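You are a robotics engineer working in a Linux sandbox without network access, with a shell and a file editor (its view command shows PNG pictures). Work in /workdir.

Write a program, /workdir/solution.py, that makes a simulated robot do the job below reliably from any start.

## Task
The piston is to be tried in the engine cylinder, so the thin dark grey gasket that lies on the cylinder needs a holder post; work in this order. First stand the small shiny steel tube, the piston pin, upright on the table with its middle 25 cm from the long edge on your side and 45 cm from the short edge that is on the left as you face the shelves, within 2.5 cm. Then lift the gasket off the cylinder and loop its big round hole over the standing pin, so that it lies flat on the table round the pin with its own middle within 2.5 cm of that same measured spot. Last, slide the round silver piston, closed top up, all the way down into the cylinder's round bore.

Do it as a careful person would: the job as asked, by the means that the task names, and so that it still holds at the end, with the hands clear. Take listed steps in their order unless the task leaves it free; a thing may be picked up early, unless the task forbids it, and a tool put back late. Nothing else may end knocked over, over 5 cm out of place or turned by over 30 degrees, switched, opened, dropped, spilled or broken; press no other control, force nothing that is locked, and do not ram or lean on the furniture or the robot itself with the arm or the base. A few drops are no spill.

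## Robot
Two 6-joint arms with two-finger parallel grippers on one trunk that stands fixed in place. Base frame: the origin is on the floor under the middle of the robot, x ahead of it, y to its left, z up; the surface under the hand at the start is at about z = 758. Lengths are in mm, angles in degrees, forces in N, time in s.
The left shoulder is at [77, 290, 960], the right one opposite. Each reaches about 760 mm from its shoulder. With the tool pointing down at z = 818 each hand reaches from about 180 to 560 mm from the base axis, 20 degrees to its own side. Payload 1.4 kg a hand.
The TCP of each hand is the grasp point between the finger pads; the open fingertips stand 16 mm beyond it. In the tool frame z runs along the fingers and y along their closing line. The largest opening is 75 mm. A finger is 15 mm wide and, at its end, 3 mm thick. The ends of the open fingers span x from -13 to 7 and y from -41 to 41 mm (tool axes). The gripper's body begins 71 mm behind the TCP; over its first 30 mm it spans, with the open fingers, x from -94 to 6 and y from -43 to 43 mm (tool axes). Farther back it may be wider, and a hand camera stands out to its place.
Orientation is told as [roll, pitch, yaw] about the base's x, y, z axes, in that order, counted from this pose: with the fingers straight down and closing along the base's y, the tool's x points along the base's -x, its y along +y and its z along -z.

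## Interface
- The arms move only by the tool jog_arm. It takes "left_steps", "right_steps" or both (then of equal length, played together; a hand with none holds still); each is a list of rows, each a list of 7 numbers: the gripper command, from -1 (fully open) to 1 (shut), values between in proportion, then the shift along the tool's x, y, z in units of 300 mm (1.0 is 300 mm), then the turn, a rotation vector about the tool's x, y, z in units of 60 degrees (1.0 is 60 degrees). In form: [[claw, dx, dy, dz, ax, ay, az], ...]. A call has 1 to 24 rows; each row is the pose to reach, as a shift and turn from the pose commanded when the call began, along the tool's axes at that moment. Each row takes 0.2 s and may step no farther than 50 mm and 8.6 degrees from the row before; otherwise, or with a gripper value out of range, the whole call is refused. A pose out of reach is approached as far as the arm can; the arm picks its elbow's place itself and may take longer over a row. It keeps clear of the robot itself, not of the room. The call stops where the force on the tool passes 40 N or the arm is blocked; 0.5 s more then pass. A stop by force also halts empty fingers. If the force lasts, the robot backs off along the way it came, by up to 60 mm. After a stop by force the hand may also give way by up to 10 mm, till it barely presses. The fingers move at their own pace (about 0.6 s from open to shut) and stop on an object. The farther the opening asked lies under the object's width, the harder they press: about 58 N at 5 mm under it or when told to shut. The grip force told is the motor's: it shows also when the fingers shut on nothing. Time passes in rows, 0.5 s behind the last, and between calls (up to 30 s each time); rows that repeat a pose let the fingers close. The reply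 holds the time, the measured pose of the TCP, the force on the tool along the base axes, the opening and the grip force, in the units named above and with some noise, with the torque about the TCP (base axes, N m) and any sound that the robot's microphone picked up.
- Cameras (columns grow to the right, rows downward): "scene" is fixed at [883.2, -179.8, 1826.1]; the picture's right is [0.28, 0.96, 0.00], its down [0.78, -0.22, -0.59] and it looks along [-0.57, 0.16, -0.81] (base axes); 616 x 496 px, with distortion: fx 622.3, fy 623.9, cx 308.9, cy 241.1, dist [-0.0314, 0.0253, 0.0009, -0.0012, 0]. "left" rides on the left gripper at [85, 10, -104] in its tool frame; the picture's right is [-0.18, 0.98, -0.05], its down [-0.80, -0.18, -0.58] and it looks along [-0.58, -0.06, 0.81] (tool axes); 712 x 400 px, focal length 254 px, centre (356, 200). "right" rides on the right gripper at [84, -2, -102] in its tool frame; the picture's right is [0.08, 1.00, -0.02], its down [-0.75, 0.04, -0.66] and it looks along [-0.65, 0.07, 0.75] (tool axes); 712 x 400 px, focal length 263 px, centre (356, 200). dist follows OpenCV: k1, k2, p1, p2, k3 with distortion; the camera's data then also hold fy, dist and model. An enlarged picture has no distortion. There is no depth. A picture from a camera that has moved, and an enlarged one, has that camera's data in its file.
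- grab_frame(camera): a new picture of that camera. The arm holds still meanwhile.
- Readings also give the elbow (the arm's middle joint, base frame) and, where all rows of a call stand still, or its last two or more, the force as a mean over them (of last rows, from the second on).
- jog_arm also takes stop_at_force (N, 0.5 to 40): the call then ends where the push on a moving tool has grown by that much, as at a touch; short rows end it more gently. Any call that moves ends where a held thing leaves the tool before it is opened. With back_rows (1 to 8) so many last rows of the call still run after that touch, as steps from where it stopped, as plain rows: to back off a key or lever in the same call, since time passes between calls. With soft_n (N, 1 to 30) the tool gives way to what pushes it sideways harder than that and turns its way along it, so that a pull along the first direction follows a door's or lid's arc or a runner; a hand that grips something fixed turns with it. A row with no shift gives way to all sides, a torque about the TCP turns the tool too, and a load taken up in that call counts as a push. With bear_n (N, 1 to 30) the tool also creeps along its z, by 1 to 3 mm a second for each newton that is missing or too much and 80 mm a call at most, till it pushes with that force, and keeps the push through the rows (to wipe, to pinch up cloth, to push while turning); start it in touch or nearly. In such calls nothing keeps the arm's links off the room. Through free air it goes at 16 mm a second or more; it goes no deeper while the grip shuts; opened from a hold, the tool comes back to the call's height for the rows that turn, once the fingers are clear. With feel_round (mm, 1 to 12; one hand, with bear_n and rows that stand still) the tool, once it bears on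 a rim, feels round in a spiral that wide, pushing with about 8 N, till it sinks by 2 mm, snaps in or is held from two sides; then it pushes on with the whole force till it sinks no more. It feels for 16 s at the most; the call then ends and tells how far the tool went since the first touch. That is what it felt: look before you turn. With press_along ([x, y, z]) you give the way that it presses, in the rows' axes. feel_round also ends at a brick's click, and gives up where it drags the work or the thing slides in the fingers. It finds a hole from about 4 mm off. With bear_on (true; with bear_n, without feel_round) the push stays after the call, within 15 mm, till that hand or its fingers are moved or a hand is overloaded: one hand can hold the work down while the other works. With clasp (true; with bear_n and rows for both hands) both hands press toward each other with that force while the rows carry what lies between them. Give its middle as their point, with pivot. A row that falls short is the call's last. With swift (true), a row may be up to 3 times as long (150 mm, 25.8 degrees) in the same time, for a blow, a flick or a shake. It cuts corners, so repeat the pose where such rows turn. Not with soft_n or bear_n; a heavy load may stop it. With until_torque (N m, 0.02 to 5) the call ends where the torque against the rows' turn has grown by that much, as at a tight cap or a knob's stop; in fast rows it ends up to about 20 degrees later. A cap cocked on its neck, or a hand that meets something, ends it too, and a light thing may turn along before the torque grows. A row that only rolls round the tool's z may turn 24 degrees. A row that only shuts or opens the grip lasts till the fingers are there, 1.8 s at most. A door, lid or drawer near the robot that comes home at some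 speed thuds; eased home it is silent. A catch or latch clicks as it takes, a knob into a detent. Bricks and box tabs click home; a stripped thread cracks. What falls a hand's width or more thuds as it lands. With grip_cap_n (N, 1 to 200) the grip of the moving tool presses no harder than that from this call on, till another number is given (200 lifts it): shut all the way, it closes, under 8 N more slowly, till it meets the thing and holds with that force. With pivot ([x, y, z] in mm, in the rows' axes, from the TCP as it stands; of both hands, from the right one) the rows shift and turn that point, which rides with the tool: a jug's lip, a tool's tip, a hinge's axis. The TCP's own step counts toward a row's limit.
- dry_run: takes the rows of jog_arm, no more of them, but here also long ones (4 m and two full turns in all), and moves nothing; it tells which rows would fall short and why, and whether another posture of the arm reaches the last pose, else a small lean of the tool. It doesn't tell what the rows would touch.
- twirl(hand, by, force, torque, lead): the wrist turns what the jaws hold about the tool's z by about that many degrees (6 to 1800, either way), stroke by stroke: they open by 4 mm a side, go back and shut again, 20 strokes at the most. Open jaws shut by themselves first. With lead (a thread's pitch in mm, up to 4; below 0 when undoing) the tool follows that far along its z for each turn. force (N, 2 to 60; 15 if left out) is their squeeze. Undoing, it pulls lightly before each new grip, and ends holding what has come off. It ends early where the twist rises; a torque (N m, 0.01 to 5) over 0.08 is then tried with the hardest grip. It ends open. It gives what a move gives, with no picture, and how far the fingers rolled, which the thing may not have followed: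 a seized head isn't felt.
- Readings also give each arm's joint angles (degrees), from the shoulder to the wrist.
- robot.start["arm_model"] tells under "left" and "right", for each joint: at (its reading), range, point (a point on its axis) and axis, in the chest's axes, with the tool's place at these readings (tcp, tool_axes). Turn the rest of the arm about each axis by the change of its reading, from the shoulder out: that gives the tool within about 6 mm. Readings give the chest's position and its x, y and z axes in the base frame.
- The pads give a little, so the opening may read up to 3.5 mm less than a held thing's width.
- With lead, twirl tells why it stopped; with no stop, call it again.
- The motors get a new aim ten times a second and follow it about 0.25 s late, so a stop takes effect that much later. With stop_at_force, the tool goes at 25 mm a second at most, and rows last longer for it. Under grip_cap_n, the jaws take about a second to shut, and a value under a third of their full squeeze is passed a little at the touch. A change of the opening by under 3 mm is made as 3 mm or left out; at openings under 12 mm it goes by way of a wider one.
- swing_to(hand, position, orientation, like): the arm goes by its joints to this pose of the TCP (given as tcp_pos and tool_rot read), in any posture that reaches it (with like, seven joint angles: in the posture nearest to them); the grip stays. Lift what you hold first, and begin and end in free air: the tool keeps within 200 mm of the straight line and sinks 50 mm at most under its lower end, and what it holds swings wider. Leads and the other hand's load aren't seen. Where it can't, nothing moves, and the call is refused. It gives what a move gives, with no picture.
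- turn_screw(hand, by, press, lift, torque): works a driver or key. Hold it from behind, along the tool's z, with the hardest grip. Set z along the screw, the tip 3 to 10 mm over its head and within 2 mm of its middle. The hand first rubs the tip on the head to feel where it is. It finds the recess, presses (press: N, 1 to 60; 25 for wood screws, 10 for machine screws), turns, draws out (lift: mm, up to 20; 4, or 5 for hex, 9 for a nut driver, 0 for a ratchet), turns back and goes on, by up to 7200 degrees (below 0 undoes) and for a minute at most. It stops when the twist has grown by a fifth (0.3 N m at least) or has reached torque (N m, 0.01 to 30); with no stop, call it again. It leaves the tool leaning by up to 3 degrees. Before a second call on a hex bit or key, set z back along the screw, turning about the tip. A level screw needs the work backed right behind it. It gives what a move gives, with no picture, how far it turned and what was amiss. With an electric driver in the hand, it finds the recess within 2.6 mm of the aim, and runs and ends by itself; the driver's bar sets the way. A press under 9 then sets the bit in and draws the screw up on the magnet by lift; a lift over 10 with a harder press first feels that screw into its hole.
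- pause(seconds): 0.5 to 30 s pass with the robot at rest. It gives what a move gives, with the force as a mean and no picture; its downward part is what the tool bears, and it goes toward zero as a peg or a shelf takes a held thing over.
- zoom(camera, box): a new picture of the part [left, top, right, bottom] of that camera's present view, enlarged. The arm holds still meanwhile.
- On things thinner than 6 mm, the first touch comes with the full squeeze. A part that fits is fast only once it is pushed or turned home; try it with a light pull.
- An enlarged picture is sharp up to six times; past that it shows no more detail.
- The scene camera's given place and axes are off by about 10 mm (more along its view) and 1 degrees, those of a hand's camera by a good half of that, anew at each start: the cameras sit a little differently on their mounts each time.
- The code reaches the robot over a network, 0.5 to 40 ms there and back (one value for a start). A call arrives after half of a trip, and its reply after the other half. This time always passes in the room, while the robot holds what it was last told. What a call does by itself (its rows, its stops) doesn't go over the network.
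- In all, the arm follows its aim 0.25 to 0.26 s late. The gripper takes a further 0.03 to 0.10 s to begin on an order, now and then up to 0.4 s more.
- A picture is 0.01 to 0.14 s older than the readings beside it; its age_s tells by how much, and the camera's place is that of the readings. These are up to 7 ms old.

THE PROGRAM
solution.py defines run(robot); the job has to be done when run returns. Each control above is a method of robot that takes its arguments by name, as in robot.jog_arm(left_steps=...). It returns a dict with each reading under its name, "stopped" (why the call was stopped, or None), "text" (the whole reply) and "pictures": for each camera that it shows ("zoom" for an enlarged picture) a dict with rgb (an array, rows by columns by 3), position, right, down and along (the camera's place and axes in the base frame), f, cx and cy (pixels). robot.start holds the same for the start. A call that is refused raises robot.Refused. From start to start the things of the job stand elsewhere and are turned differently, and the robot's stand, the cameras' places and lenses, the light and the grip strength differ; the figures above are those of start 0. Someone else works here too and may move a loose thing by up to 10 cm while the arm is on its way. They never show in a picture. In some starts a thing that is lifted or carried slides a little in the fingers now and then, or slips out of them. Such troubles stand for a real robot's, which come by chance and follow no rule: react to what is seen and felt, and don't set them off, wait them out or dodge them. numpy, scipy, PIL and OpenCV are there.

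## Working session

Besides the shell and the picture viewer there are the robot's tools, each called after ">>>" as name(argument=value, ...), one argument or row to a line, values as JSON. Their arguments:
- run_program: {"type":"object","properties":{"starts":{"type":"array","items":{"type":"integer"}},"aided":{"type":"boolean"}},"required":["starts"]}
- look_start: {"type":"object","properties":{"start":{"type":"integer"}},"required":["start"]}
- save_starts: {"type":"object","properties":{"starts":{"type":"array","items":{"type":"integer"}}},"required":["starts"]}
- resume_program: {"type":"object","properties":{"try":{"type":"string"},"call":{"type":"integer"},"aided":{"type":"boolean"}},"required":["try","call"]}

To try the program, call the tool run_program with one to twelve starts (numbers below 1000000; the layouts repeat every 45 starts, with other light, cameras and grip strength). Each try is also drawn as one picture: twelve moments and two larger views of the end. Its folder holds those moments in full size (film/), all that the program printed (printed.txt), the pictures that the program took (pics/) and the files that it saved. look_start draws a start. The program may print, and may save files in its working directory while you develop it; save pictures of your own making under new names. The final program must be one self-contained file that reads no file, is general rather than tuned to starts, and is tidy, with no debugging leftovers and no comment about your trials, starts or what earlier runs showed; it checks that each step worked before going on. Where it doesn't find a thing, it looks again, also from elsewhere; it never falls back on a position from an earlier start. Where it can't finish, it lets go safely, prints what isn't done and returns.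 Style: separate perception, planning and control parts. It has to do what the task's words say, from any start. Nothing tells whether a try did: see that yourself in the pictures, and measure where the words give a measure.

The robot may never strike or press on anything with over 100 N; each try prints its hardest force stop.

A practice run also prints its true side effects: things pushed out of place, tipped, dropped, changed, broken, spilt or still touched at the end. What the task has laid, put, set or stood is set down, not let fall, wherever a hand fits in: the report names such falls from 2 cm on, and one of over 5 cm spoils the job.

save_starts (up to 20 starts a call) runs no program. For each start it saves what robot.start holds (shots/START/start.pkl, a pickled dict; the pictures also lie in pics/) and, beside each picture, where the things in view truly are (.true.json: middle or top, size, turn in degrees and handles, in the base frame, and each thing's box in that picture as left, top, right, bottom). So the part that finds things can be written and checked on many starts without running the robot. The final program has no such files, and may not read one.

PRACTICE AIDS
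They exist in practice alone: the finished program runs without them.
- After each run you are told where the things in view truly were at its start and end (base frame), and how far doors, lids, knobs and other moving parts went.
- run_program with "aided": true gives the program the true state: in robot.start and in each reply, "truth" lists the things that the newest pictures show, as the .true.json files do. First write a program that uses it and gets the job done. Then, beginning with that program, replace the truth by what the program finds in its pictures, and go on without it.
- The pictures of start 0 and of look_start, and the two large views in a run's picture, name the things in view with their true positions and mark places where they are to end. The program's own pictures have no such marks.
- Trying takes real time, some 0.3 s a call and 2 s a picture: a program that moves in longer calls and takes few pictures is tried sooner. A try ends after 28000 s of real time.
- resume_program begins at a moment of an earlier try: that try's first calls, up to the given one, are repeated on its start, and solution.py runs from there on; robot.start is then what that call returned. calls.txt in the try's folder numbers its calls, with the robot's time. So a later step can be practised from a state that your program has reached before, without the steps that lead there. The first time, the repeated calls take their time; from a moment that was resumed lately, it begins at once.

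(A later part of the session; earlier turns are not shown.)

```bash
cd /workdir && cat src/35_things.py src/50_control.py
```

```text
# ======================================================================================
# Perception: the things
# ======================================================================================

@dataclass(eq=False)
class Shape:
    """A kind of thing at its usual size. Its origin is the middle of the circle on its top."""

    name: str
    height: float
    circles: tuple
    details: list
    barrel: bool
    symmetry: float
    weight: float
    grooves: tuple = ()

    def __post_init__(self):
        self.radius = self.circles[0]
        self.face = joined(*(circle(r, 16 + int(r)) for r in self.circles), *self.details)


def mirrored(half):
    """The corners of a level outline that is symmetric about its x axis."""
    return [(x, y, 0) for x, y in half] + [(x, -y, 0) for x, y in half[::-1]]


DECK = mirrored([(-50.7, 25.2), (-25.3, 50.6), (25.9, 50.7), (58.8, 47.7), (75, 41.9), (82.2, 21)])
SLOT = mirrored([(52.8, 29.3), (72.3, 29.3)])
DECK_DETAILS = [polyline(DECK, 5, closed=True), polyline(SLOT, 5, closed=True, trim=3),
                *(circle(3.9, 6, hole) for hole in mirrored([(-30.3, 32.2), (26.8, 34.6)]))]
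GASKET_MIDDLE = (15.75, 0, 0)
GASKET_WALLS = {180: 17.6, 135: 20.6, -135: 20.6}  # widths of the ring, by heading from its hole
POCKETS = [circle(9.85, 12, middle) for middle in mirrored([(-12.8, 12.8), (12.8, 12.8)])]
RING_GROOVES = (3.46, 4.74, 6.8, 8.06, 11.06, 12.32)
PIN_HOLE_DEPTH, PIN_HOLE_RADIUS = 22.0, 7.0

PIN = Shape("pin", 45.5, (6.9, 4.1), [], True, 1, 0.35)
PISTON = Shape("piston", 37.5, (32.0,), POCKETS, True, 90, 1.3, RING_GROOVES)
GASKET = Shape("gasket", 1.2, (33.1, 36.9), DECK_DETAILS, False, 360, 0.5)
CYLINDER = Shape("cylinder", 66.7, (33.3,), DECK_DETAILS, False, 360, 9.0)


@dataclass
class Thing:
    """A shape as found: its frame, its size and the share of its outline that the pictures show."""

    shape: Shape
    frame: np.ndarray
    scale: float = 1.0
    support: float = 0.0

    @property
    def top(self):
        return self.frame[:3, 3]

    @property
    def axis(self):
        return self.frame[:3, 2]

    @property
    def yaw(self):
        return heading(self.frame[:3, 0])

    @property
    def radius(self):
        return self.scale * self.shape.radius

    @property
    def height(self):
        return self.scale * self.shape.height

    @property
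    def weight(self):
        return self.scale ** 3 * self.shape.weight

    @property
    def tilt(self):
        return angle_between(self.axis, EZ)

    @property
    def foot(self):
        return self.top - self.height * self.axis

    def at(self, points):
        """Where points of the usual-sized shape are on this thing."""
        return carry(self.frame, self.scale * np.array(points, float))

    def along(self, directions):
        return directions @ self.frame[:3, :3].T

    def moved(self, motion):
        return replace(self, frame=motion @ self.frame)

    def distance(self, points):
        """How far the points are from a simple body that encloses this thing."""
        local = carry(inverse(self.frame), points) / self.scale
        radius, height = self.shape.radius, self.shape.height
        if self.shape.barrel:
            flat = np.stack([length(local[..., :2]), local[..., 2]], -1)
            return self.scale * box_distance(flat, (-radius, -height), (radius, 0))
        gap = box_distance(local, (-52, -52, -height), (83, 52, 0))
        if self.shape is CYLINDER:
            gap = np.minimum(gap, box_distance(local, (-75, -11, -height), (-50, 11, -15)))
        return self.scale * gap

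    @property
    def skin(self):
        """Points round the top and the foot."""
        rim = circle(self.shape.radius, 12) if self.shape.barrel else polyline(DECK, 15, True)
        return self.at(np.vstack([rim[0], rim[0] - self.shape.height * EZ]))

    def outline(self, view):
        """Edge points, their tangents, and which of them face the view."""
        points, tangents = self.shape.face
        eye = carry(inverse(self.frame), view.eye) / self.scale
        facing = np.full(len(points), eye[2] > 0.1 * length(eye) or not self.shape.barrel)
        if self.shape.barrel:
            radius, height = self.shape.radius, self.shape.height
            half = np.degrees(np.arccos(min(1.0, radius / length(eye[:2]))))
            depths = np.linspace(0.15, 0.8, 10)[:, None, None] * height * EZ
            sides = (radius * level(heading(eye) + np.array([half, -half])) - depths).reshape(-1, 3)
            points, tangents = joined((points, tangents), (sides, np.tile(EZ, (len(sides), 1))))
            facing = np.r_[facing, np.full(len(sides), half > 50)]
            for depth in self.shape.grooves:
                groove = circle(radius, 36, -depth * EZ)
                points, tangents = joined((points, tangents), groove)
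                outward = np.cross(groove[1], EZ)
                sharpness = (unit(eye - groove[0]) * outward).sum(1) * view.pixels_per_mm(self.top)
                facing = np.r_[facing, sharpness > 1.5]
        return self.at(points), self.along(tangents), facing

    def evidence(self, views):
        """How clearly, from 0 to 1, the views show edges where this thing has them."""
        clear, shown = 0.0, 20.0
        for view in views:
            points, tangents, facing = self.outline(view)
            found = edge_evidence(view, points[facing], tangents[facing])
            clear, shown = clear + found[0].sum(), shown + found[1].sum()
        return clear / shown


def fit(thing, views, reach=3.0, shift=(5, 5, 1), tilt=0.0, size=0.0):
    """The thing fitted to the views; shift, tilt and size say how uncertain each still is."""
    def changed(values):
        growth = values[6] * (thing.top[2] - TABLE_Z) * EZ
        return replace(thing, frame=shifted(nudged(thing.frame, values[:6]), growth),
                       scale=thing.scale * (1 + values[6]))

    spread = np.r_[shift, tilt, tilt, 5.0, size]
    reaches = [max(0.5, reach * share) for share in (1, 0.7, 0.45, 0.3, 0.2, 0)]
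    values, shares = fit_edges(views, lambda v, view: changed(v).outline(view), np.zeros(7),
                               spread, reaches)
    support = shares[:, 0] @ shares[:, 1] / max(shares[:, 0].sum(), 0.4)
    return replace(changed(values), support=support)


def scan(thing, view, reach):
    """The thing shifted level, within reach, to where its outline meets the most edges."""
    points, tangents, facing = thing.outline(view)
    steps = np.arange(-reach, reach, 0.6)
    shifts = np.array(list(itertools.product(steps, steps, [0])))
    evidence = edge_evidence(view, points[facing] + shifts[:, None], tangents[facing])[0]
    return thing.moved(pose(shifts[evidence.sum(1).argmax()]))


def refit(thing, view, shift, tilt=0.0, spin=0.0, starts=16):
    """The best of several fits that start as far from the thing as it may have moved."""
    spread = np.r_[shift, tilt, tilt, min(spin, thing.shape.symmetry)]
    changes = np.random.default_rng(0).uniform(-1, 1, (starts, 6)) * spread
    guesses = [thing] + [replace(thing, frame=nudged(thing.frame, change)) for change in changes]
    best = best_supported(fit(guess, [view], 4.0, shift, tilt) for guess in guesses)
    steps = (0, -3.5, -2, -1.3, 1.3, 2, 3.5) if thing.shape.grooves else (0,)
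    return max((fit(best.moved(pose(step * best.axis)), [view], 1.0, shift, tilt) for step in steps),
               key=lambda found: found.evidence([view]))


def best_supported(things):
    return max(things, key=lambda thing: thing.support)


def faintest_circle(thing, views):
    """How clearly the least clear of the thing's circles shows; this tells look-alikes apart."""
    def clarity(radius):
        points, tangents = circle(radius, 48)
        clear, shown = np.hstack([edge_evidence(view, thing.at(points), thing.along(tangents))
                                  for view in views]).sum(1)
        return clear / max(shown, 1)

    return min(map(clarity, thing.shape.circles))


def with_tongues(piston, views):
    """The piston turned so that its x axis runs through the two tongues of its skirt.

    The crown looks the same every quarter turn, but the pin holes lie between the tongues.
    """
    ring, runs = circle(PIN_HOLE_RADIUS, 24)
    votes = np.zeros(2)
    for view, quarter in itertools.product(views, range(4)):
        outward, sideways = level(90 * quarter), level(90 * quarter + 90)
        bulge = np.sqrt(PISTON.radius ** 2 - ring[:, :1] ** 2)
        points = piston.at(bulge * outward + ring[:, :2] @ [sideways, EZ] - PIN_HOLE_DEPTH * EZ)
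        tangents = piston.along(runs[:, :2] @ [sideways, EZ])
        clear, shown = np.max([edge_evidence(view, points + slip * EZ, tangents, 0.05)
                               for slip in (-1, 0, 1)], 0)
        facing = max(unit(view.eye - points.mean(0)) @ piston.along(outward) - 0.05, 0)
        votes[quarter % 2] += facing ** 2 * (clear - 0.3 * shown).mean()
        if facing: dbg('   tongue', quarter, facing, clear.mean(), shown.mean())  #DBG
    return replace(piston, frame=piston.frame @ pose(rotation=turn(90 * votes.argmin() * EZ)))


def in_bore(piston, cylinder):
    return piston is not None and length((piston.top - cylinder.top)[:2]) < 15


def piston_in_bore(piston, cylinder, views):
    """The piston at the depth in the bore at which the views show it, and the cylinder."""
    cylinder = best_supported(fit(guess, views, shift=(5, 5, 2))
                              for guess in [cylinder] + [scan(cylinder, view, 12) for view in views])
    mouth = cylinder.at(circle(cylinder.shape.radius - 2, 36)[0])
    through_mouth = [view.only(mouth) for view in views]

    def seeing(guess):
        return views if guess.top[2] > cylinder.top[2] else through_mouth

    guesses = [replace(piston, frame=pose(cylinder.top + height * EZ, turn(yaw * EZ)))
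               for height in np.arange(-cylinder.height - 3, 2) + piston.height
               for yaw in np.arange(-45, 45, 3) + piston.yaw]
    guesses.sort(key=lambda guess: -guess.evidence(seeing(guess)))
    return best_supported(fit(guess, seeing(guess), shift=(2, 2, 3), tilt=3)
                          for guess in guesses[:12]), cylinder


def edge_field(views, chart, z):
    """The views' mean edge directions, as doubled angles, in the plane at height z."""
    field, seen = np.zeros((*chart.size[::-1], 2), np.float32), np.zeros(chart.size[::-1], np.float32)
    for view in views:
        places, runs, strength = view.edges_on_plane(z, 2.0 * view.lens[0, 0])
        cells = ((places[:, :2] - chart.low) / chart.cell).round().astype(int)
        inside = ((cells >= 0) & (cells < chart.size)).all(1)
        weight = length(runs) * strength ** 2 / (strength ** 2 + 0.04 ** 2)
        votes = weight[:, None] * level(2 * heading(runs.T))[:, :2]
        np.add.at(field, tuple(cells[inside, ::-1].T), votes[inside])
        seen += chart.cover(view, view.free, 3.0, z)
    return cv2.GaussianBlur(field, (0, 0), 1.0) / (seen[..., None] + 2)


def usual_levels(shape, rest=0.0):
    """Heights of the top, each with its sizes, for a thing that stands on one `rest` high."""
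    return [(TABLE_Z + scale * (rest + shape.height), np.arange(0.93, 1.08, 0.035) if rest else [scale])
            for scale in np.arange(0.92, 1.16, 0.03)]


def round_places(shape, views, chart, levels, count):
    """The likeliest places of the shape's circles."""
    found = []
    for z, sizes in levels:
        field = edge_field(views, chart, z)
        for size in sizes:
            outline = joined(*(circle(size * r, 360) for r in shape.circles))
            found += [Thing(shape, pose(chart.places(cell, z)), size, score)
                      for cell, score in best_matches(field, chart, *outline, count)]
    return strongest_apart(found, count)


def best_matches(field, chart, points, tangents, count):
    """The cells, and their scores, where a level outline agrees best with an edge field."""
    cells = (points[:, 1::-1] / chart.cell).round().astype(int)
    reach = np.abs(cells).max()
    kernel = np.zeros((2 * reach + 1, 2 * reach + 1, 2), np.float32)
    np.add.at(kernel, tuple((cells + reach).T), level(2 * heading(tangents.T))[:, :2] / len(cells))
    score = sum(cv2.filter2D(field[..., i], -1, kernel[..., i], borderType=0) for i in (0, 1))
    peaks = np.argwhere((score == cv2.dilate(score, np.ones((9, 9)))) & (score > 0.02))
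    peaks = peaks[np.argsort(-score[tuple(peaks.T)])[:count]]
    return [(peak[::-1], score[tuple(peak)]) for peak in peaks]


def strongest_apart(things, count):
    best = []
    for thing in sorted(things, key=lambda thing: -thing.support):
        if all(length(thing.top - other.top) > 12 for other in best):
            best.append(thing)
    return best[:count]


def closest_views(thing, views, count=4):
    showing = [view for view in views if view.shows(thing.at(thing.shape.face[0])).mean() > 0.5]
    return sorted(showing, key=lambda view: -view.pixels_per_mm(thing.top))[:count]


def search(shape, views, region, levels, count=4):
    """Upright things of this shape that the views may show in a region, the likeliest first."""
    things, unsure = [], len(levels) > 1
    for guess in round_places(shape, views, Chart(*region, 1.2), levels, count):
        near = closest_views(guess, views)
        sizes = min(levels, key=lambda pair: abs(pair[0] - guess.top[2]))[1]
        turns = [Thing(shape, pose(guess.top, turn(yaw * EZ)), size)
                 for size in sizes for yaw in np.arange(0, shape.symmetry, 2)]
        turned = max(turns, key=lambda thing: thing.evidence(near))
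        things.append(fit(turned, near, shift=(5, 5, len(sizes)), size=0.04 * unsure))
        dbg('   cand', shape.name, guess.top, guess.support, '->', things[-1].top, things[-1].yaw, things[-1].scale, things[-1].support)  #DBG
    return strongest_apart(things, count)


# ======================================================================================
# Control
# ======================================================================================

class Arm:
    """Moves one hand to true poses.

    Each joint is a spring with friction between its aim and its angle. So an aim leads its joint
    by the friction's lag in the direction of travel, and by what a load or a push takes.
    """

    FRICTION_LAG = np.array([0.14, 0.6, 0.42, 0.24, 0.3, 0.28])
    STIFFNESS = np.radians([80e3, 80e3, 80e3, 10e3, 10e3, 10e3])

    def __init__(self, robot, hand):
        self.robot, self.hand = robot, hand
        self.linkage = Linkage(robot.start, hand)
        self.true = TrueArm(self.linkage, robot.start["pictures"][hand])
        self.joints = self.aim = self.linkage.home
        self.play, self.strain = np.zeros((2, 6))
        self.opening = self.asked_opening = MAX_OPENING
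        self.load = None

    @property
    def pose(self):
        return self.true.tool(self.joints, self.play)

    @property
    def position(self):
        return self.pose[:3, 3]

    @property
    def posture(self):
        return Posture(self.joints, self.play, self.opening)

    @property
    def held(self):
        """The load, which is kept in the tool frame, as it is in the world."""
        return self.load.moved(self.pose)

    @property
    def work_point(self):
        """The point in the tool frame that is steered and that pushes."""
        return self.load.foot if self.load else PAD_END

    def placing(self, target, above):
        """The tool pose that has the load this far above the target."""
        return shifted(target.frame @ inverse(self.load.frame), above * EZ)

    def play_rows(self, aims, **options):
        """Command a run of joint aims, a row or more to each, and take in the readings."""
        aims = [aim for start, end in zip([self.aim] + aims, aims) for aim in self.split(start, end)]
        for first in range(0, len(aims), 24):
            batch = aims[first:first + 24]
            origin = inverse(self.linkage.forward(self.aim))
            claw = 1 - 2 * self.asked_opening / MAX_OPENING
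            steps = [origin @ self.linkage.forward(aim) for aim in batch]
            rows = [np.r_[claw, s[:3, 3] / 300, turn_vector(s[:3, :3]) / 60].tolist() for s in steps]
            try:
                reply = self.robot.jog_arm(**{self.hand + "_steps": rows}, **options)
            except self.robot.Refused as refusal:
                raise Setback(f"a move was refused ({refusal})") from refusal
            self.take_readings(reply, batch)
            if reply["stopped"]:
                self.regain_aim()
                raise Setback(f"the {self.hand} arm stopped ({reply['stopped']})")

    def regain_aim(self):
        """A stopped call leaves the aim unknown: set it anew to where the arm is."""
        tool = self.linkage.forward(self.joints)
        angles = Rotation.from_matrix(tool[:3, :3] @ TOOL_DOWN).as_euler("xyz", degrees=True)
        self.aim, self.strain = self.joints, np.zeros(6)
        with contextlib.suppress(self.robot.Refused):
            reply = self.robot.swing_to(hand=self.hand, position=tool[:3, 3].tolist(),
                                        orientation=angles.tolist(),
                                        like=np.insert(self.joints, 2, 0).tolist())
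            self.take_readings(reply, [self.aim])

    def split(self, start, end):
        """The aims that lead from one to the next in steps that a row can take."""
        change = difference(self.linkage.forward(end), self.linkage.forward(start))
        count = int(np.ceil(max(length(change[:3]) / 46, length(change[3:]) / 8, 1)))
        return np.linspace(start, end, count + 1)[1:]

    def take_readings(self, reply, aims):
        rotation = Rotation.from_euler("xyz", reply[self.hand + "_tool_rot"], degrees=True)
        read = pose(reply[self.hand + "_tcp_pos"], rotation.as_matrix() @ TOOL_DOWN)
        told = np.array(reply[self.hand + "_joint angles"])[Linkage.JOINTS]
        joints = self.linkage.solve(read, told, slack=20.0)
        joints = told if joints is None else joints
        lag, passing = self.FRICTION_LAG, self.joints
        load_lead = self.lead_for(joints)
        for aim in np.array(aims[:-1]).reshape(-1, 6) - load_lead:
            following = np.clip(passing, aim - lag, aim + lag)
            self.play = np.clip(self.play + passing - following, -TrueArm.PLAY, TrueArm.PLAY)
            passing = following
        self.play = np.clip(self.play + passing - joints, -TrueArm.PLAY, TrueArm.PLAY)
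        self.joints, self.aim = joints, aims[-1]
        self.opening = reply[self.hand + "_width"]
        dbg('  ', self.hand[0], reply['time'], carry(self.pose, self.work_point), 'lead', self.aim - joints, 'F', np.array(reply[self.hand + "_ft_force"]), 'w', self.opening, reply[self.hand + '_gripper_force'], reply['stopped'] or '')  #DBG

    def lead_for(self, joints, push=0.0):
        """How far the aims must lead the joints to bear the load and to push with a force (N)."""
        tool, points, axes = self.linkage.chain(joints)
        force = push + (self.load.weight if self.load else 0.0) * EZ
        return np.cross(axes, carry(tool, self.work_point) - points) @ force / self.STIFFNESS

    def line(self, start, seed, goal, stride):
        """Joint angles along a straight line, one set to a row; None if it leaves the reach."""
        change, path = difference(goal, start), [seed]
        count = int(np.ceil(max(length(change[:3]) / stride, length(change[3:]) * 4 / stride, 1)))
        for i in range(count):
            waypoint = nudged(start, change * (i + 1) / count)
            path.append(self.true.solve(waypoint, path[-1], self.play, slack=2.0))
            if path[-1] is None:
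                return None
        return path[1:]

    def follow(self, path, push=0.0, keep_lead=False):
        """Go through the joint angles. With keep_lead, the lead that is unaccounted for stays."""
        extra = keep_lead * (self.aim - self.joints - self.strain - self.lead_for(self.joints))
        aims = []
        pushes = np.broadcast_to(push, (len(path), 3))
        for before, joints, push in zip([self.joints] + path, path, pushes):
            share = np.clip(np.abs(joints - before) / 0.15, 0, 1) ** 2
            sliding = 0.85 * self.FRICTION_LAG * np.sign(joints - before)
            self.strain = self.strain + share * (sliding - self.strain)
            aims.append(joints + self.strain + self.lead_for(joints, push) + extra)
        self.play_rows(aims + aims[-1:] * 2)

    def move(self, goal, stride=10.0, push=0.0, keep_lead=False):
        path = self.line(self.pose, self.joints, goal, stride)
        if path is None:
            raise Setback(f"the {self.hand} arm cannot reach along its way")
        self.follow(path, push, keep_lead)

    def trace(self, course):
        """Go through pairs of tool pose and push."""
        path = [self.joints]
        for goal, _ in course:
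            path.append(self.true.solve(goal, path[-1], self.play, slack=2.0))
            if path[-1] is None:
                raise Setback(f"the {self.hand} arm cannot reach along its way")
        self.follow(path[1:], [push for _, push in course])

    def rise(self, height, stride=8.0):
        self.move(shifted(self.pose, height * EZ), stride)

    def press(self, push=0.0):
        """Stay in place and ease the push up, or down, to this force."""
        self.strain = np.zeros(6)
        self.play_rows(list(np.linspace(self.aim, self.joints + self.lead_for(self.joints, push), 5)))

    def miss(self, goal):
        return carry(goal, self.work_point) - carry(self.pose, self.work_point)

    def settle(self, goal, within=0.6):
        """Go to the goal. The wrist, which sticks the least, takes out the last level error."""
        self.move(goal, 6.0)
        for _ in range(3):
            if length(self.miss(goal)) > 3:
                self.move(goal, 4.0, keep_lead=True)
        for _ in range(6):
            miss = self.miss(goal)[:2]
            dbg('     miss', self.miss(goal), difference(goal, self.pose)[3:])  #DBG
            if length(miss) < within:
                break
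            tool, points, axes = self.linkage.chain(self.joints)
            slopes = joint_slopes(carry(tool, self.work_point), points, axes)[:2, 3:5]
            step = np.r_[0, 0, 0, np.linalg.solve(slopes.T @ slopes + 0.3 * np.eye(2),
                                                  slopes.T @ miss), 0]
            resting = self.joints + self.lead_for(self.joints)
            way = np.sign(step) * (np.abs(step) > 0.08)
            self.strain = way * np.maximum(way * (self.aim - resting), 0.6 * self.FRICTION_LAG)
            self.play_rows([resting + self.strain + 0.8 * step] * 2)

    def lower(self, goal, step=3.0):
        """Go down to the goal by steps. True if the hand is held up before it gets there."""
        shortfall = 0.0
        for _ in range(40):
            left = -self.miss(goal)[2]
            if left < 1 or shortfall > 3.5:
                break
            next_left = max(left - step, 0)
            self.move(shifted(goal, next_left * EZ), 3.0, keep_lead=True)
            behind = -self.miss(goal)[2] - next_left
            shortfall = shortfall + behind if behind > 0.6 * (left - next_left) else 0.0
        return shortfall > 3.5

    def set_opening(self, opening, squeeze=200.0):
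        self.asked_opening = float(np.clip(opening, 0, MAX_OPENING))
        self.play_rows([self.aim] * 3, grip_cap_n=squeeze)


class Cameras:
    """Takes pictures with the hands' cameras and gives them their true poses."""

    def __init__(self, robot, arms):
        self.robot = robot
        self.survey = Survey({arm.hand: arm.true for arm in arms})

    def view(self, arm, picture):
        station = Station(arm.hand, picture, arm.posture)
        self.survey.place(station)
        view = View(station, picture)
        for hull in gripper_hulls(arm.opening):
            view.hide(carry(station.pose @ arm.true.tool_in_camera, hull), 3)
        return view

    def find_fingers(self, arm):
        picture = self.robot.start["pictures"][arm.hand]
        view = View(Station(arm.hand, picture), picture)
        arm.true.tool_in_camera = find_fingers([view], arm.true.stated_mount)

    def look(self, arm):
        return self.view(arm, self.robot.grab_frame(camera=arm.hand)["pictures"][arm.hand])

    def close_up(self, arm, points, margin=15.0):
        """An enlarged picture of the points, as far as they are in view."""
        wide = self.robot.start["pictures"][arm.hand]
        size = np.array(wide["rgb"].shape[1::-1])
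        local = carry(inverse(arm.true.camera(arm.posture)[0]), points)
        depth = np.maximum(local[:, 2:], 20) / wide["f"]
        low = ((local[:, :2] - margin) / depth).min(0) + (wide["cx"], wide["cy"])
        high = ((local[:, :2] + margin) / depth).max(0) + (wide["cx"], wide["cy"])
        half = size / 2 * np.clip(((high - low) / size).max(), 1 / 5, 1)
        middle = np.clip((low + high) / 2, half, size - half)
        box = np.r_[middle - half, middle + half].round().astype(int).tolist()
        return self.view(arm, self.robot.zoom(camera=arm.hand, box=box)["pictures"]["zoom"])
```

```bash
cd /workdir && cat src/40_plan.py src/55_bench.py
```

```text
# ======================================================================================
# Planning
# ======================================================================================

PLATFORM = (-150, -440, 0), (145, 440, TABLE_Z + 85)
PAD_END = np.array([1.0, 0.0, 15.0])
FINGERTIP = np.array([5.0, 0.0, 16.0])
FINGER_ROOM = 20.0
IN_SIGHT = np.array([20.0, 0.0, 100.0])
LEANS = (0, 10, 20, 25, 30, 35, 38, 40, 45, 50, 53, 56, 58, 60, 62)
SWINGS = (0, 20, -20, 40, -40, 60, -60, 85, -85, 105, -105)
STANCES = sorted(itertools.product(LEANS, SWINGS), key=lambda pair: pair[0] + abs(pair[1]))
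EASY_ELBOW = 50.0


def tool_at(tool_point, place, rotation):
    """The tool pose with this rotation that has a point of the tool at a place."""
    return pose(place - rotation @ tool_point, rotation)


def way_out(tool):
    """The most upward direction in which open fingers slide off what is between them."""
    return unit(EZ - tool[2, 1] * tool[:3, 1])


def fingertips(tool, opening=0.0):
    return carry(tool, np.vstack(gripper_hulls(opening)[:2]))


def hand_balls(arm, opening, load=None):
    """Balls (x, y, z, radius) in the tool frame that enclose the hand and what it holds."""
    pairs = np.array([pair for hull in gripper_hulls(opening)
                      for pair in itertools.combinations(hull, 2)])
    points = np.unique(np.vstack(np.linspace(pairs[:, 0], pairs[:, 1], 4)).round(1), axis=0)
    points = np.vstack([points, load.skin]) if load else points
    camera = inverse(arm.true.tool_in_camera)[:3, 3]
    stalk = np.linspace(np.r_[camera, 9], (-44, 0, -160, 9), 8)
    wrist = [(*camera, 12), (-44, 0, -140, 45), (-44, 0, -210, 55), (-115, 0, -190, 45)]
    return np.vstack([np.c_[points, np.zeros(len(points))], stalk, wrist])


def clearance(tool, balls, obstacles, table=True):
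    """The least gap between the hand's balls and the obstacles, the platform and the table."""
    centres = carry(tool, balls[:, :3])
    gaps = [thing.distance(centres) for thing in obstacles] + [box_distance(centres, *PLATFORM)]
    return (np.min(gaps + [centres[:, 2] - TABLE_Z] * table, 0) - balls[:, 3]).min()


def stands_free(thing, obstacles):
    return all(other.distance(thing.skin).min() > 5 for other in obstacles)


def bearing(arm, place):
    return heading(place - arm.linkage.points[0])


def reach(arm, tool):
    """Joint angles for a tool pose, with room to spare in every joint, or None."""
    return arm.true.solve(tool, arm.linkage.home)


def nearest_first(arms, place):
    return sorted(arms, key=lambda arm: length((place - arm.linkage.points[0])[:2]))


def ease(arm, tool, balls, obstacles, rise):
    """From 0 (impossible) to 1, how much room the hand and its joints have as it comes down.

    The fingertips may touch the table, the cylinder and the gasket, but nothing that topples.
    """
    toppling = [thing for thing in obstacles if thing.shape.barrel]
    if clearance(tool, balls, toppling, table=False) < 7 or clearance(tool, balls, obstacles) < -1:
        return 0.0
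    room = min(1.0, (clearance(tool, balls[balls[:, 2] < -20], obstacles) + 7) / 17)
    for back in (rise, 0):
        joints = reach(arm, shifted(tool, back * way_out(tool))) if room > 0.4 else None
        if joints is None:
            return 0.0
        room = min(room, joints[2] / EASY_ELBOW, 0.5 + arm.linkage.room(joints) / 16)
    return room


def easiest(options):
    """Of pairs of ease and choice, the first that is quite easy, or else the easiest."""
    best = 0.0, None
    for option in options:
        best = max(best, option, key=lambda pair: pair[0])
        if best[0] >= 1:
            break
    return best


def viewpoint(arms, place, obstacles, swing):
    """An arm and a tool pose from which its camera sees a place from close by."""
    for back, arm, lean, share in itertools.product((0, 40, 90, 160), nearest_first(arms, place),
                                                    range(0, 51, 10), (1.0, 0.5)):
        yaw = bearing(arm, place) + share * swing
        tool = tool_at(IN_SIGHT, place - back * level(yaw) + back / 2 * EZ, attitude(yaw, lean))
        if (clearance(tool, hand_balls(arm, arm.opening), obstacles) > 25
                and reach(arm, tool) is not None):
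            return arm, tool
    raise Setback("no hand gets near enough to look")


def route(arm, goal, obstacles, gap=15.0, stride=22.0):
    """Joint angles that lead up, across and down to the goal, no higher than need be."""
    start, balls, joints = arm.pose, hand_balls(arm, arm.opening, arm.load), reach(arm, goal)
    if joints is None:
        raise Setback(f"the {arm.hand} arm cannot reach there")
    for z in min(start[2, 3], goal[2, 3]) + np.arange(0, 260, 20):
        first, last = (shifted(end, max(z - end[2, 3], 0) * EZ) for end in (start, goal))
        if min(clearance(end, balls, obstacles) for end in (first, last)) < gap:
            continue
        up = arm.line(start, arm.joints, first, stride, stray=25)
        down = arm.line(goal, joints, last, stride, stray=25)
        if up and down:
            count = int(np.abs(down[-1] - up[-1]).max() * 8 / stride) + 2
            for across in (arm.line(first, up[-1], last, stride, stray=25),
                           list(np.linspace(up[-1], down[-1], count))):
                if across and all(clearance(arm.true.tool(passing), balls, obstacles) > gap - 1
                                  for passing in across):
                    return up + across + down[-2::-1] + [joints]
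    raise Setback(f"the {arm.hand} arm finds no free way")


@dataclass
class Grip:
    """A way to hold a thing: the tool's pose in the thing's frame, and the width it closes on."""

    arm: object
    tool: np.ndarray
    width: float = 0.0
    opening: float = 0.0
    squeeze: float = 200.0

    def on(self, thing, back=0.0):
        tool = thing.frame @ self.tool
        return shifted(tool, back * way_out(tool))


def stances(arms, thing):
    """Arms, leans and tool rotations with the closing line square to the thing's axis."""
    arms, way = nearest_first(arms, thing.top), heading(thing.axis)
    if thing.level:
        for (lean, swing), arm in itertools.product(STANCES, arms):
            yield arm, lean, attitude(bearing(arm, thing.top) + swing, lean)
    else:
        for swing, lean, about, arm in itertools.product(SWINGS[:9], (15, 0, 30, -15, 45, -30, -45, 60, -60),
                                                         (0, 180), arms):
            yield arm, lean, turn(thing.tilt * level(way + 90)) @ attitude(way + about + swing, lean)


def pin_grips(arms, pin):
    """Grips on the pin, less deep where the camera would come near the table."""
    for arm, lean, rotation in stances(arms, pin):
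        tool = tool_at(PAD_END, pin.top - np.interp(lean, (40, 60), (26, 8)) * pin.axis, rotation)
        yield Grip(arm, inverse(pin.frame) @ tool, 2 * pin.radius, 45, 30)


def piston_grips(arms, piston):
    """Grips on the piston's upper end, deep if there is room, since it then swivels less."""
    upper = piston.flipped if piston.upside_down else piston
    for depth in (21, 12):
        for arm, lean, rotation in stances(arms, upper):
            tool = tool_at(PAD_END, upper.top - (depth - abs(lean) / 20) * upper.axis, rotation)
            yield Grip(arm, inverse(piston.frame) @ tool, 2 * piston.radius, MAX_OPENING)


def gasket_grips(arms, gasket, walls=GASKET_WALLS):
    """Grips across a wall of the gasket's ring, one finger in the hole and one outside.

    On the table only the very ends of the fingers hold it, so they have to stand square.
    """
    depth, leans = (gasket.height, [0]) if gasket.on_table else (8.0, LEANS + (-15, -30, -45))
    for lean, wall, side, arm in itertools.product(leans, walls, (90, -90), arms):
        width = gasket.scale * GASKET_WALLS[wall]
        place = (gasket.radius + width / 2 + 1) * level(wall) - depth * EZ
        yield Grip(arm, tool_at(FINGERTIP, place, attitude(wall + side, lean)), width, width + 14, 25)


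def grips_on(arms, thing):
    return {PIN: pin_grips, PISTON: piston_grips, GASKET: gasket_grips}[thing.shape](arms, thing)


def touches(arms, thing, places):
    """Poses of the shut fingertips on a thing, upright enough for the rubber pads to touch."""
    for place in places:
        for arm, lean, rotation in stances(arms, thing):
            if lean <= 40:
                yield Grip(arm, inverse(thing.frame) @ tool_at(FINGERTIP, place, rotation))


def sliding_touches(arms, gasket, way, over):
    """Touches on the gasket's ring for sliding it this way, those that stay over a place first."""
    places = gasket.at(42 * level(np.array([0, 25, -25, 75, -75, 105, -105, 160, -160])))
    return touches(arms, gasket, sorted(places, key=lambda p: length([p - over, p + way - over]).max())[:3])


def overhang(gasket, cylinder, wall):
    """The shift that leaves a finger's room between this wall of the gasket and the cylinder."""
    outward = level(gasket.yaw + wall)
    beyond = ((cylinder.skin - cylinder.top) @ outward).max() + FINGER_ROOM - gasket.radius
    return (cylinder.top + beyond * outward - gasket.top) * [1, 1, 0]


def resting(grip, thing, place):
    """The thing at a place on the table: upright, or on its side if it is now upside down."""
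    if not thing.upside_down:
        return replace(thing, frame=pose(place + thing.height * EZ))
    _, closing, pointing = grip.on(thing)[:3, :3].T
    roll = min(turn(90 * closing), turn(-90 * closing), key=lambda rotation: rotation[2] @ pointing)
    return replace(thing, frame=tool_at(-thing.height / 2 * EZ, place + thing.radius * EZ,
                                        roll @ thing.frame[:3, :3]))


def turned(grip, target, pivot):
    """The target turned about an upright through the pivot, the handiest for the arm first."""
    ahead = bearing(grip.arm, pivot) + 90 - heading(grip.on(target)[:3, 1])
    return [target.moved(pose(pivot, turn((ahead + swing) * EZ)) @ pose(-pivot)) for swing in SWINGS]


def on_table_at(places, obstacles, offset=0.0):
    """A source of targets for transfers: the thing `offset` from a place, turned any free way."""
    def targets(grip, thing):
        return (target for place in places
                for target in turned(grip, resting(grip, thing, place + offset * EX), place)
                if stands_free(target, obstacles))

    return targets


def transfers(thing, grips, targets, obstacles, rise=45.0):
    """For each grip that can take the thing: its ease, and the thing, the grip and the best target."""
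    for grip in grips:
        balls = hand_balls(grip.arm, grip.opening)

        def putting(target):
            sunk = max(TABLE_Z - fingertips(grip.on(target))[:, 2].min(), 0)
            return ease(grip.arm, grip.on(target, sunk), balls, obstacles, rise - sunk), target

        taking = ease(grip.arm, grip.on(thing), balls, obstacles, 45.0)
        if taking:
            room, target = easiest(map(putting, targets(grip, thing)))
            yield min(taking, room), (thing, grip, target)


def best_transfer(name, options):
    room, choice = easiest(options)
    if not room:
        raise Setback(f"no arm can move the {name}")
    dbg('PLAN', name, choice[1].arm.hand, 'room', room, 'lean', np.degrees(np.arctan2(-choice[1].tool[2, 0], -choice[1].tool[2, 2])), 'swing', *(wrapped(heading(choice[1].on(t)[:3, 1]) - 90 - bearing(choice[1].arm, t.top)) for t in choice[::2]))  #DBG
    return choice


class Entry:
    """Tool poses and pushes that work a held piston into a bore hardly wider than itself.

    The piston is tilted so that one tongue of its skirt dips into the bore while the other rests
    on the deck. The first leans on the bore's wall, which centres the piston, and twisting to and
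    fro keeps it from sticking. It is then rolled upright, and a slight wobble walks it down.
    """

    TILT, SHORT, TWIST = 7.0, 4.5, 4.0
    LEANING, RESTING, BEARING = 1.2, 1.5, 4.0

    def __init__(self, arm, cylinder, aside=0.0):
        self.arm, self.mouth = arm, cylinder.top

        def room(way):
            joints = reach(arm, self.tool(9, way, self.TILT))
            return -1 if joints is None else arm.linkage.room(joints)

        self.way = max(arm.held.yaw + aside + np.array([0, 180]), key=room)

    @property
    def depth(self):
        return self.mouth[2] - self.arm.held.foot[2]

    @property
    def finger_room(self):
        return fingertips(self.arm.pose)[:, 2].min() - self.mouth[2]

    @property
    def tilt(self):
        return np.degrees(self.arm.held.axis @ level(self.way))

    def resting_depth(self, tilt):
        """How deep the foot's middle is when the corners of the raised tongue are on the deck."""
        return self.arm.load.radius * np.cos(np.radians(TONGUE_HALF_ANGLE)) * np.radians(tilt)

    def tool(self, height, way=0.0, tilt=0.0, twist=0.0):
        """The tool pose with the piston's foot this high over the mouth, tilted toward `way`."""
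        upright = turn(np.degrees(np.cross(self.arm.held.axis, EZ))) @ self.arm.pose[:3, :3]
        rotation = turn(tilt * level(way + 90)) @ turn(twist * EZ) @ upright
        return tool_at(self.arm.load.foot, self.mouth + height * EZ, rotation)

    def hovering(self, height):
        return shifted(self.tool(height, self.way, self.TILT), -self.SHORT * level(self.way))

    def dipping(self):
        low = -self.resting_depth(self.TILT)
        return ([(self.hovering(height), 0 * EZ) for height in np.linspace(7, low, 6)]
                + [(self.hovering(low - 1), -self.RESTING * EZ)] * 2)

    def take_touch(self):
        """Correct the mouth's height by where the dipped piston has come to rest."""
        self.mouth = self.mouth + np.clip(self.resting_depth(self.TILT) - self.depth, -4, 4) * EZ

    def rolling(self, final_tilt):
        """Lean on the wall and twist, while the tilt goes from what it is to the final one."""
        push = self.LEANING * level(self.way) - self.RESTING * EZ
        twists = self.TWIST * np.sin(np.radians(45 * np.arange(17)))
        return [(self.tool(-max(self.resting_depth(tilt), 1), self.way, tilt, twist), push)
                for tilt, twist in zip(np.linspace(self.tilt, final_tilt, 17), twists)]

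    def wobbling(self, width, downward=1):
        """One round of the wobble, bearing down or, with downward = -1, pulling up."""
        return [(self.tool(-self.depth - downward * angle / 100, self.way + angle, width * (angle < 360)),
                 0.4 * level(self.way + angle) - max(downward, 0) * self.BEARING * EZ)
                for angle in range(0, 361, 20)]


# ======================================================================================
# The bench: what is where
# ======================================================================================

TOUR = {"left": [(330, 250, 980, 0, 0, 0), (400, 400, 1000, 35, 5, 0), (380, 420, 980, 85, 0, 0),
                 (400, 230, 960, 55, 5, -15), (560, 250, 930, 10, 25, 0),
                 (600, 100, 940, -25, 40, 0), (450, 80, 930, -10, 10, -15),
                 (360, 40, 940, -80, 5, 0), (330, 120, 920, -30, -10, 0)],
        "right": [(330, -180, 980, 0, 0, 0), (330, -80, 920, -15, -8, 0), (400, -20, 940, 20, 5, 15),
                  (380, -100, 970, 85, 0, 0), (450, -70, 940, 70, 15, -10),
                  (580, -80, 940, 25, 35, 0), (500, -180, 930, 5, 15, -10)]}
PARKING = {"left": pose((230, 480, 1020), attitude(45, 10)),
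           "right": pose((230, -480, 1020), attitude(-45, 10))}
WORK_AREA = (120, -400), (860, 480)
PLAUSIBLE, CONVINCING = 0.4, 0.6


def around(place, radius):
    return place[:2] - radius, place[:2] + radius


class Bench:
    """Knows where things are, moves the hands among them, and looks again when in doubt."""

    def __init__(self, robot):
        self.arms = [Arm(robot, hand) for hand in HANDS]
        self.cameras = Cameras(robot, self.arms)
        self.things, self.corner = {}, None
        self.tours = 0

    @property
    def spot(self):
        return carry(self.corner, (SPOT_FROM_SHORT_EDGE, SPOT_FROM_LONG_EDGE, 0))

    def all_but(self, *shapes):
        return [thing for shape, thing in self.things.items() if shape not in shapes]

    def park(self, arm):
        if length(arm.position - PARKING[arm.hand][:3, 3]) > 60:
            arm.follow(route(arm, PARKING[arm.hand], self.all_but()))

    def go(self, arm, goal):
        for other in self.arms:
            if other is not arm:
                self.park(other)
        arm.follow(route(arm, goal, self.all_but(arm.load and arm.load.shape), arm.load))

    def tour(self):
        """Wide views of the table from many places, which differ from tour to tour."""
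        views, aside = [], 25 * bool(self.tours) * level(140.0 * self.tours)
        self.tours += 1
        for arm in self.arms:
            for *place, yaw, lean, side in TOUR[arm.hand]:
                outward = level(bearing(arm, place + aside) - 90)
                goals = (pose(place + aside, turn(tip * outward) @ attitude(yaw, lean, side))
                         for tip in range(0, 32, 4))
                goal = next((goal for goal in goals if reach(arm, goal) is not None), None)
                if goal is not None:
                    with contextlib.suppress(Setback):
                        self.go(arm, goal)
                        views.append(self.cameras.look(arm))
                        self.cameras.survey.add(views[-1], rough=True)
        self.cameras.survey.polish()
        return views

    def survey(self):
        """Calibrate the hands, and find the table's corner and the things."""
        for arm in self.arms:
            self.cameras.find_fingers(arm)
        views = self.tour()
        self.corner = find_table_corner(views)
        if self.corner is None:
            raise Setback("the table's edges do not show")
        for shape in (PIN, PISTON, GASKET):
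            for thing in self.candidates(shape, views, WORK_AREA)[:1]:
                self.note(thing)

    def note(self, thing):
        """Keep a thing's place. Till the gasket is handled, it also tells the cylinder's."""
        self.things[thing.shape] = thing
        if thing.shape is GASKET and not self.gasket_handled:
            self.things[CYLINDER] = Thing(CYLINDER, shifted(thing.frame, -thing.height * EZ),
                                          (thing.foot[2] - TABLE_Z) / CYLINDER.height)
        return thing

    gasket_handled = False

    def candidates(self, shape, views, region):
        """What looks like this shape in the views, wherever it could rest; the likeliest first."""
        rest = CYLINDER.height if shape is GASKET else 0.0
        found = search(shape, views, region, usual_levels(shape, rest))
        if shape is GASKET and self.gasket_handled:
            on_table = [(TABLE_Z + GASKET.height, [self.things[GASKET].scale])]
            found += search(shape, views, region, on_table)
        return strongest_apart([thing for thing in found if thing.support > PLAUSIBLE], 4)

    def look_closely(self, thing):
        """Wide views and close-ups of a thing from two sides."""
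        place, wide, close = thing.skin.mean(0) + thing.height / 2 * thing.axis, [], []
        for swing in (35, -35):
            arm, goal = viewpoint(self.arms, place, self.all_but(), swing)
            self.go(arm, goal)
            wide.append(self.cameras.look(arm))
            self.cameras.survey.add(wide[-1], rough=False)
            close.append(self.cameras.close_up(arm, thing.skin))
            close[-1].station = wide[-1].station
        return wide, close

    def inspect(self, thing):
        """The thing as close looks show it, or None if they do not; and their wide views."""
        wide, close = self.look_closely(thing)
        found = best_supported(fit(guess, close, shift=(5, 5, 2), size=0.04)
                               for guess in [thing] + [scan(thing, view, 12) for view in close])
        dbg('INSPECT', thing.shape.name, found.top, found.top - thing.top, found.yaw, found.scale, found.support, faintest_circle(found, close))  #DBG
        return found if found.support > CONVINCING and faintest_circle(found, close) > 0.3 else None, wide

    def find(self, shape):
        """Look where the thing was last seen, then round about, then over the whole table."""
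        known, found = self.things.get(shape), None

        def first_confirmed(views, region):
            inspected = (self.inspect(guess)[0] for guess in self.candidates(shape, views, region))
            return next(filter(None, inspected), None)

        if known:
            found, views = self.inspect(known)
            found = found or first_confirmed(views, around(known.top, 190))
        found = found or first_confirmed(self.tour(), WORK_AREA)
        if not found:
            raise Setback(f"the {shape.name} is not to be found")
        return self.note(found)

    def glance(self, arm, thing):
        """The thing as one close look from where the hand is shows it."""
        view = self.cameras.close_up(arm, thing.skin)
        if arm.load:
            view.hide(arm.held.skin, 6)
        found = best_supported(refit(guess, view, (3, 3, 1.5), spin=4, starts=10)
                               for guess in (thing, scan(thing, view, 12)))
        dbg('GLANCE', thing.shape.name, found.top, found.top - thing.top, found.yaw, found.support)  #DBG
        if found.support < CONVINCING:
            raise Setback(f"the {thing.shape.name} is not where it was")
        return self.note(found)

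    def check_hold(self, arm):
        """Look how the load sits in the fingers; returns the view."""
        view = self.cameras.close_up(arm, arm.held.skin)
        held = refit(arm.held, view, (3, 3, 3), spin=10)
        tilted = refit(held, view, (6, 6, 6), tilt=6, spin=10)
        if max(held.support, tilted.support) < 0.7:
            tilted = refit(arm.held, view, (9, 9, 9), tilt=22, spin=22, starts=150)
        dbg('HOLD', held.shape.name, held.top - arm.held.top, held.yaw - arm.held.yaw, held.support, 'tilted', tilted.top - arm.held.top, (tilted.axis - held.axis)[:2] * 57.3, tilted.support)  #DBG
        if tilted.support > held.support + (-0.05 if held.shape is PISTON else 0.08):
            held = tilted
        if held.support > 0.5:
            arm.load = held.moved(inverse(arm.pose))
        return view
```

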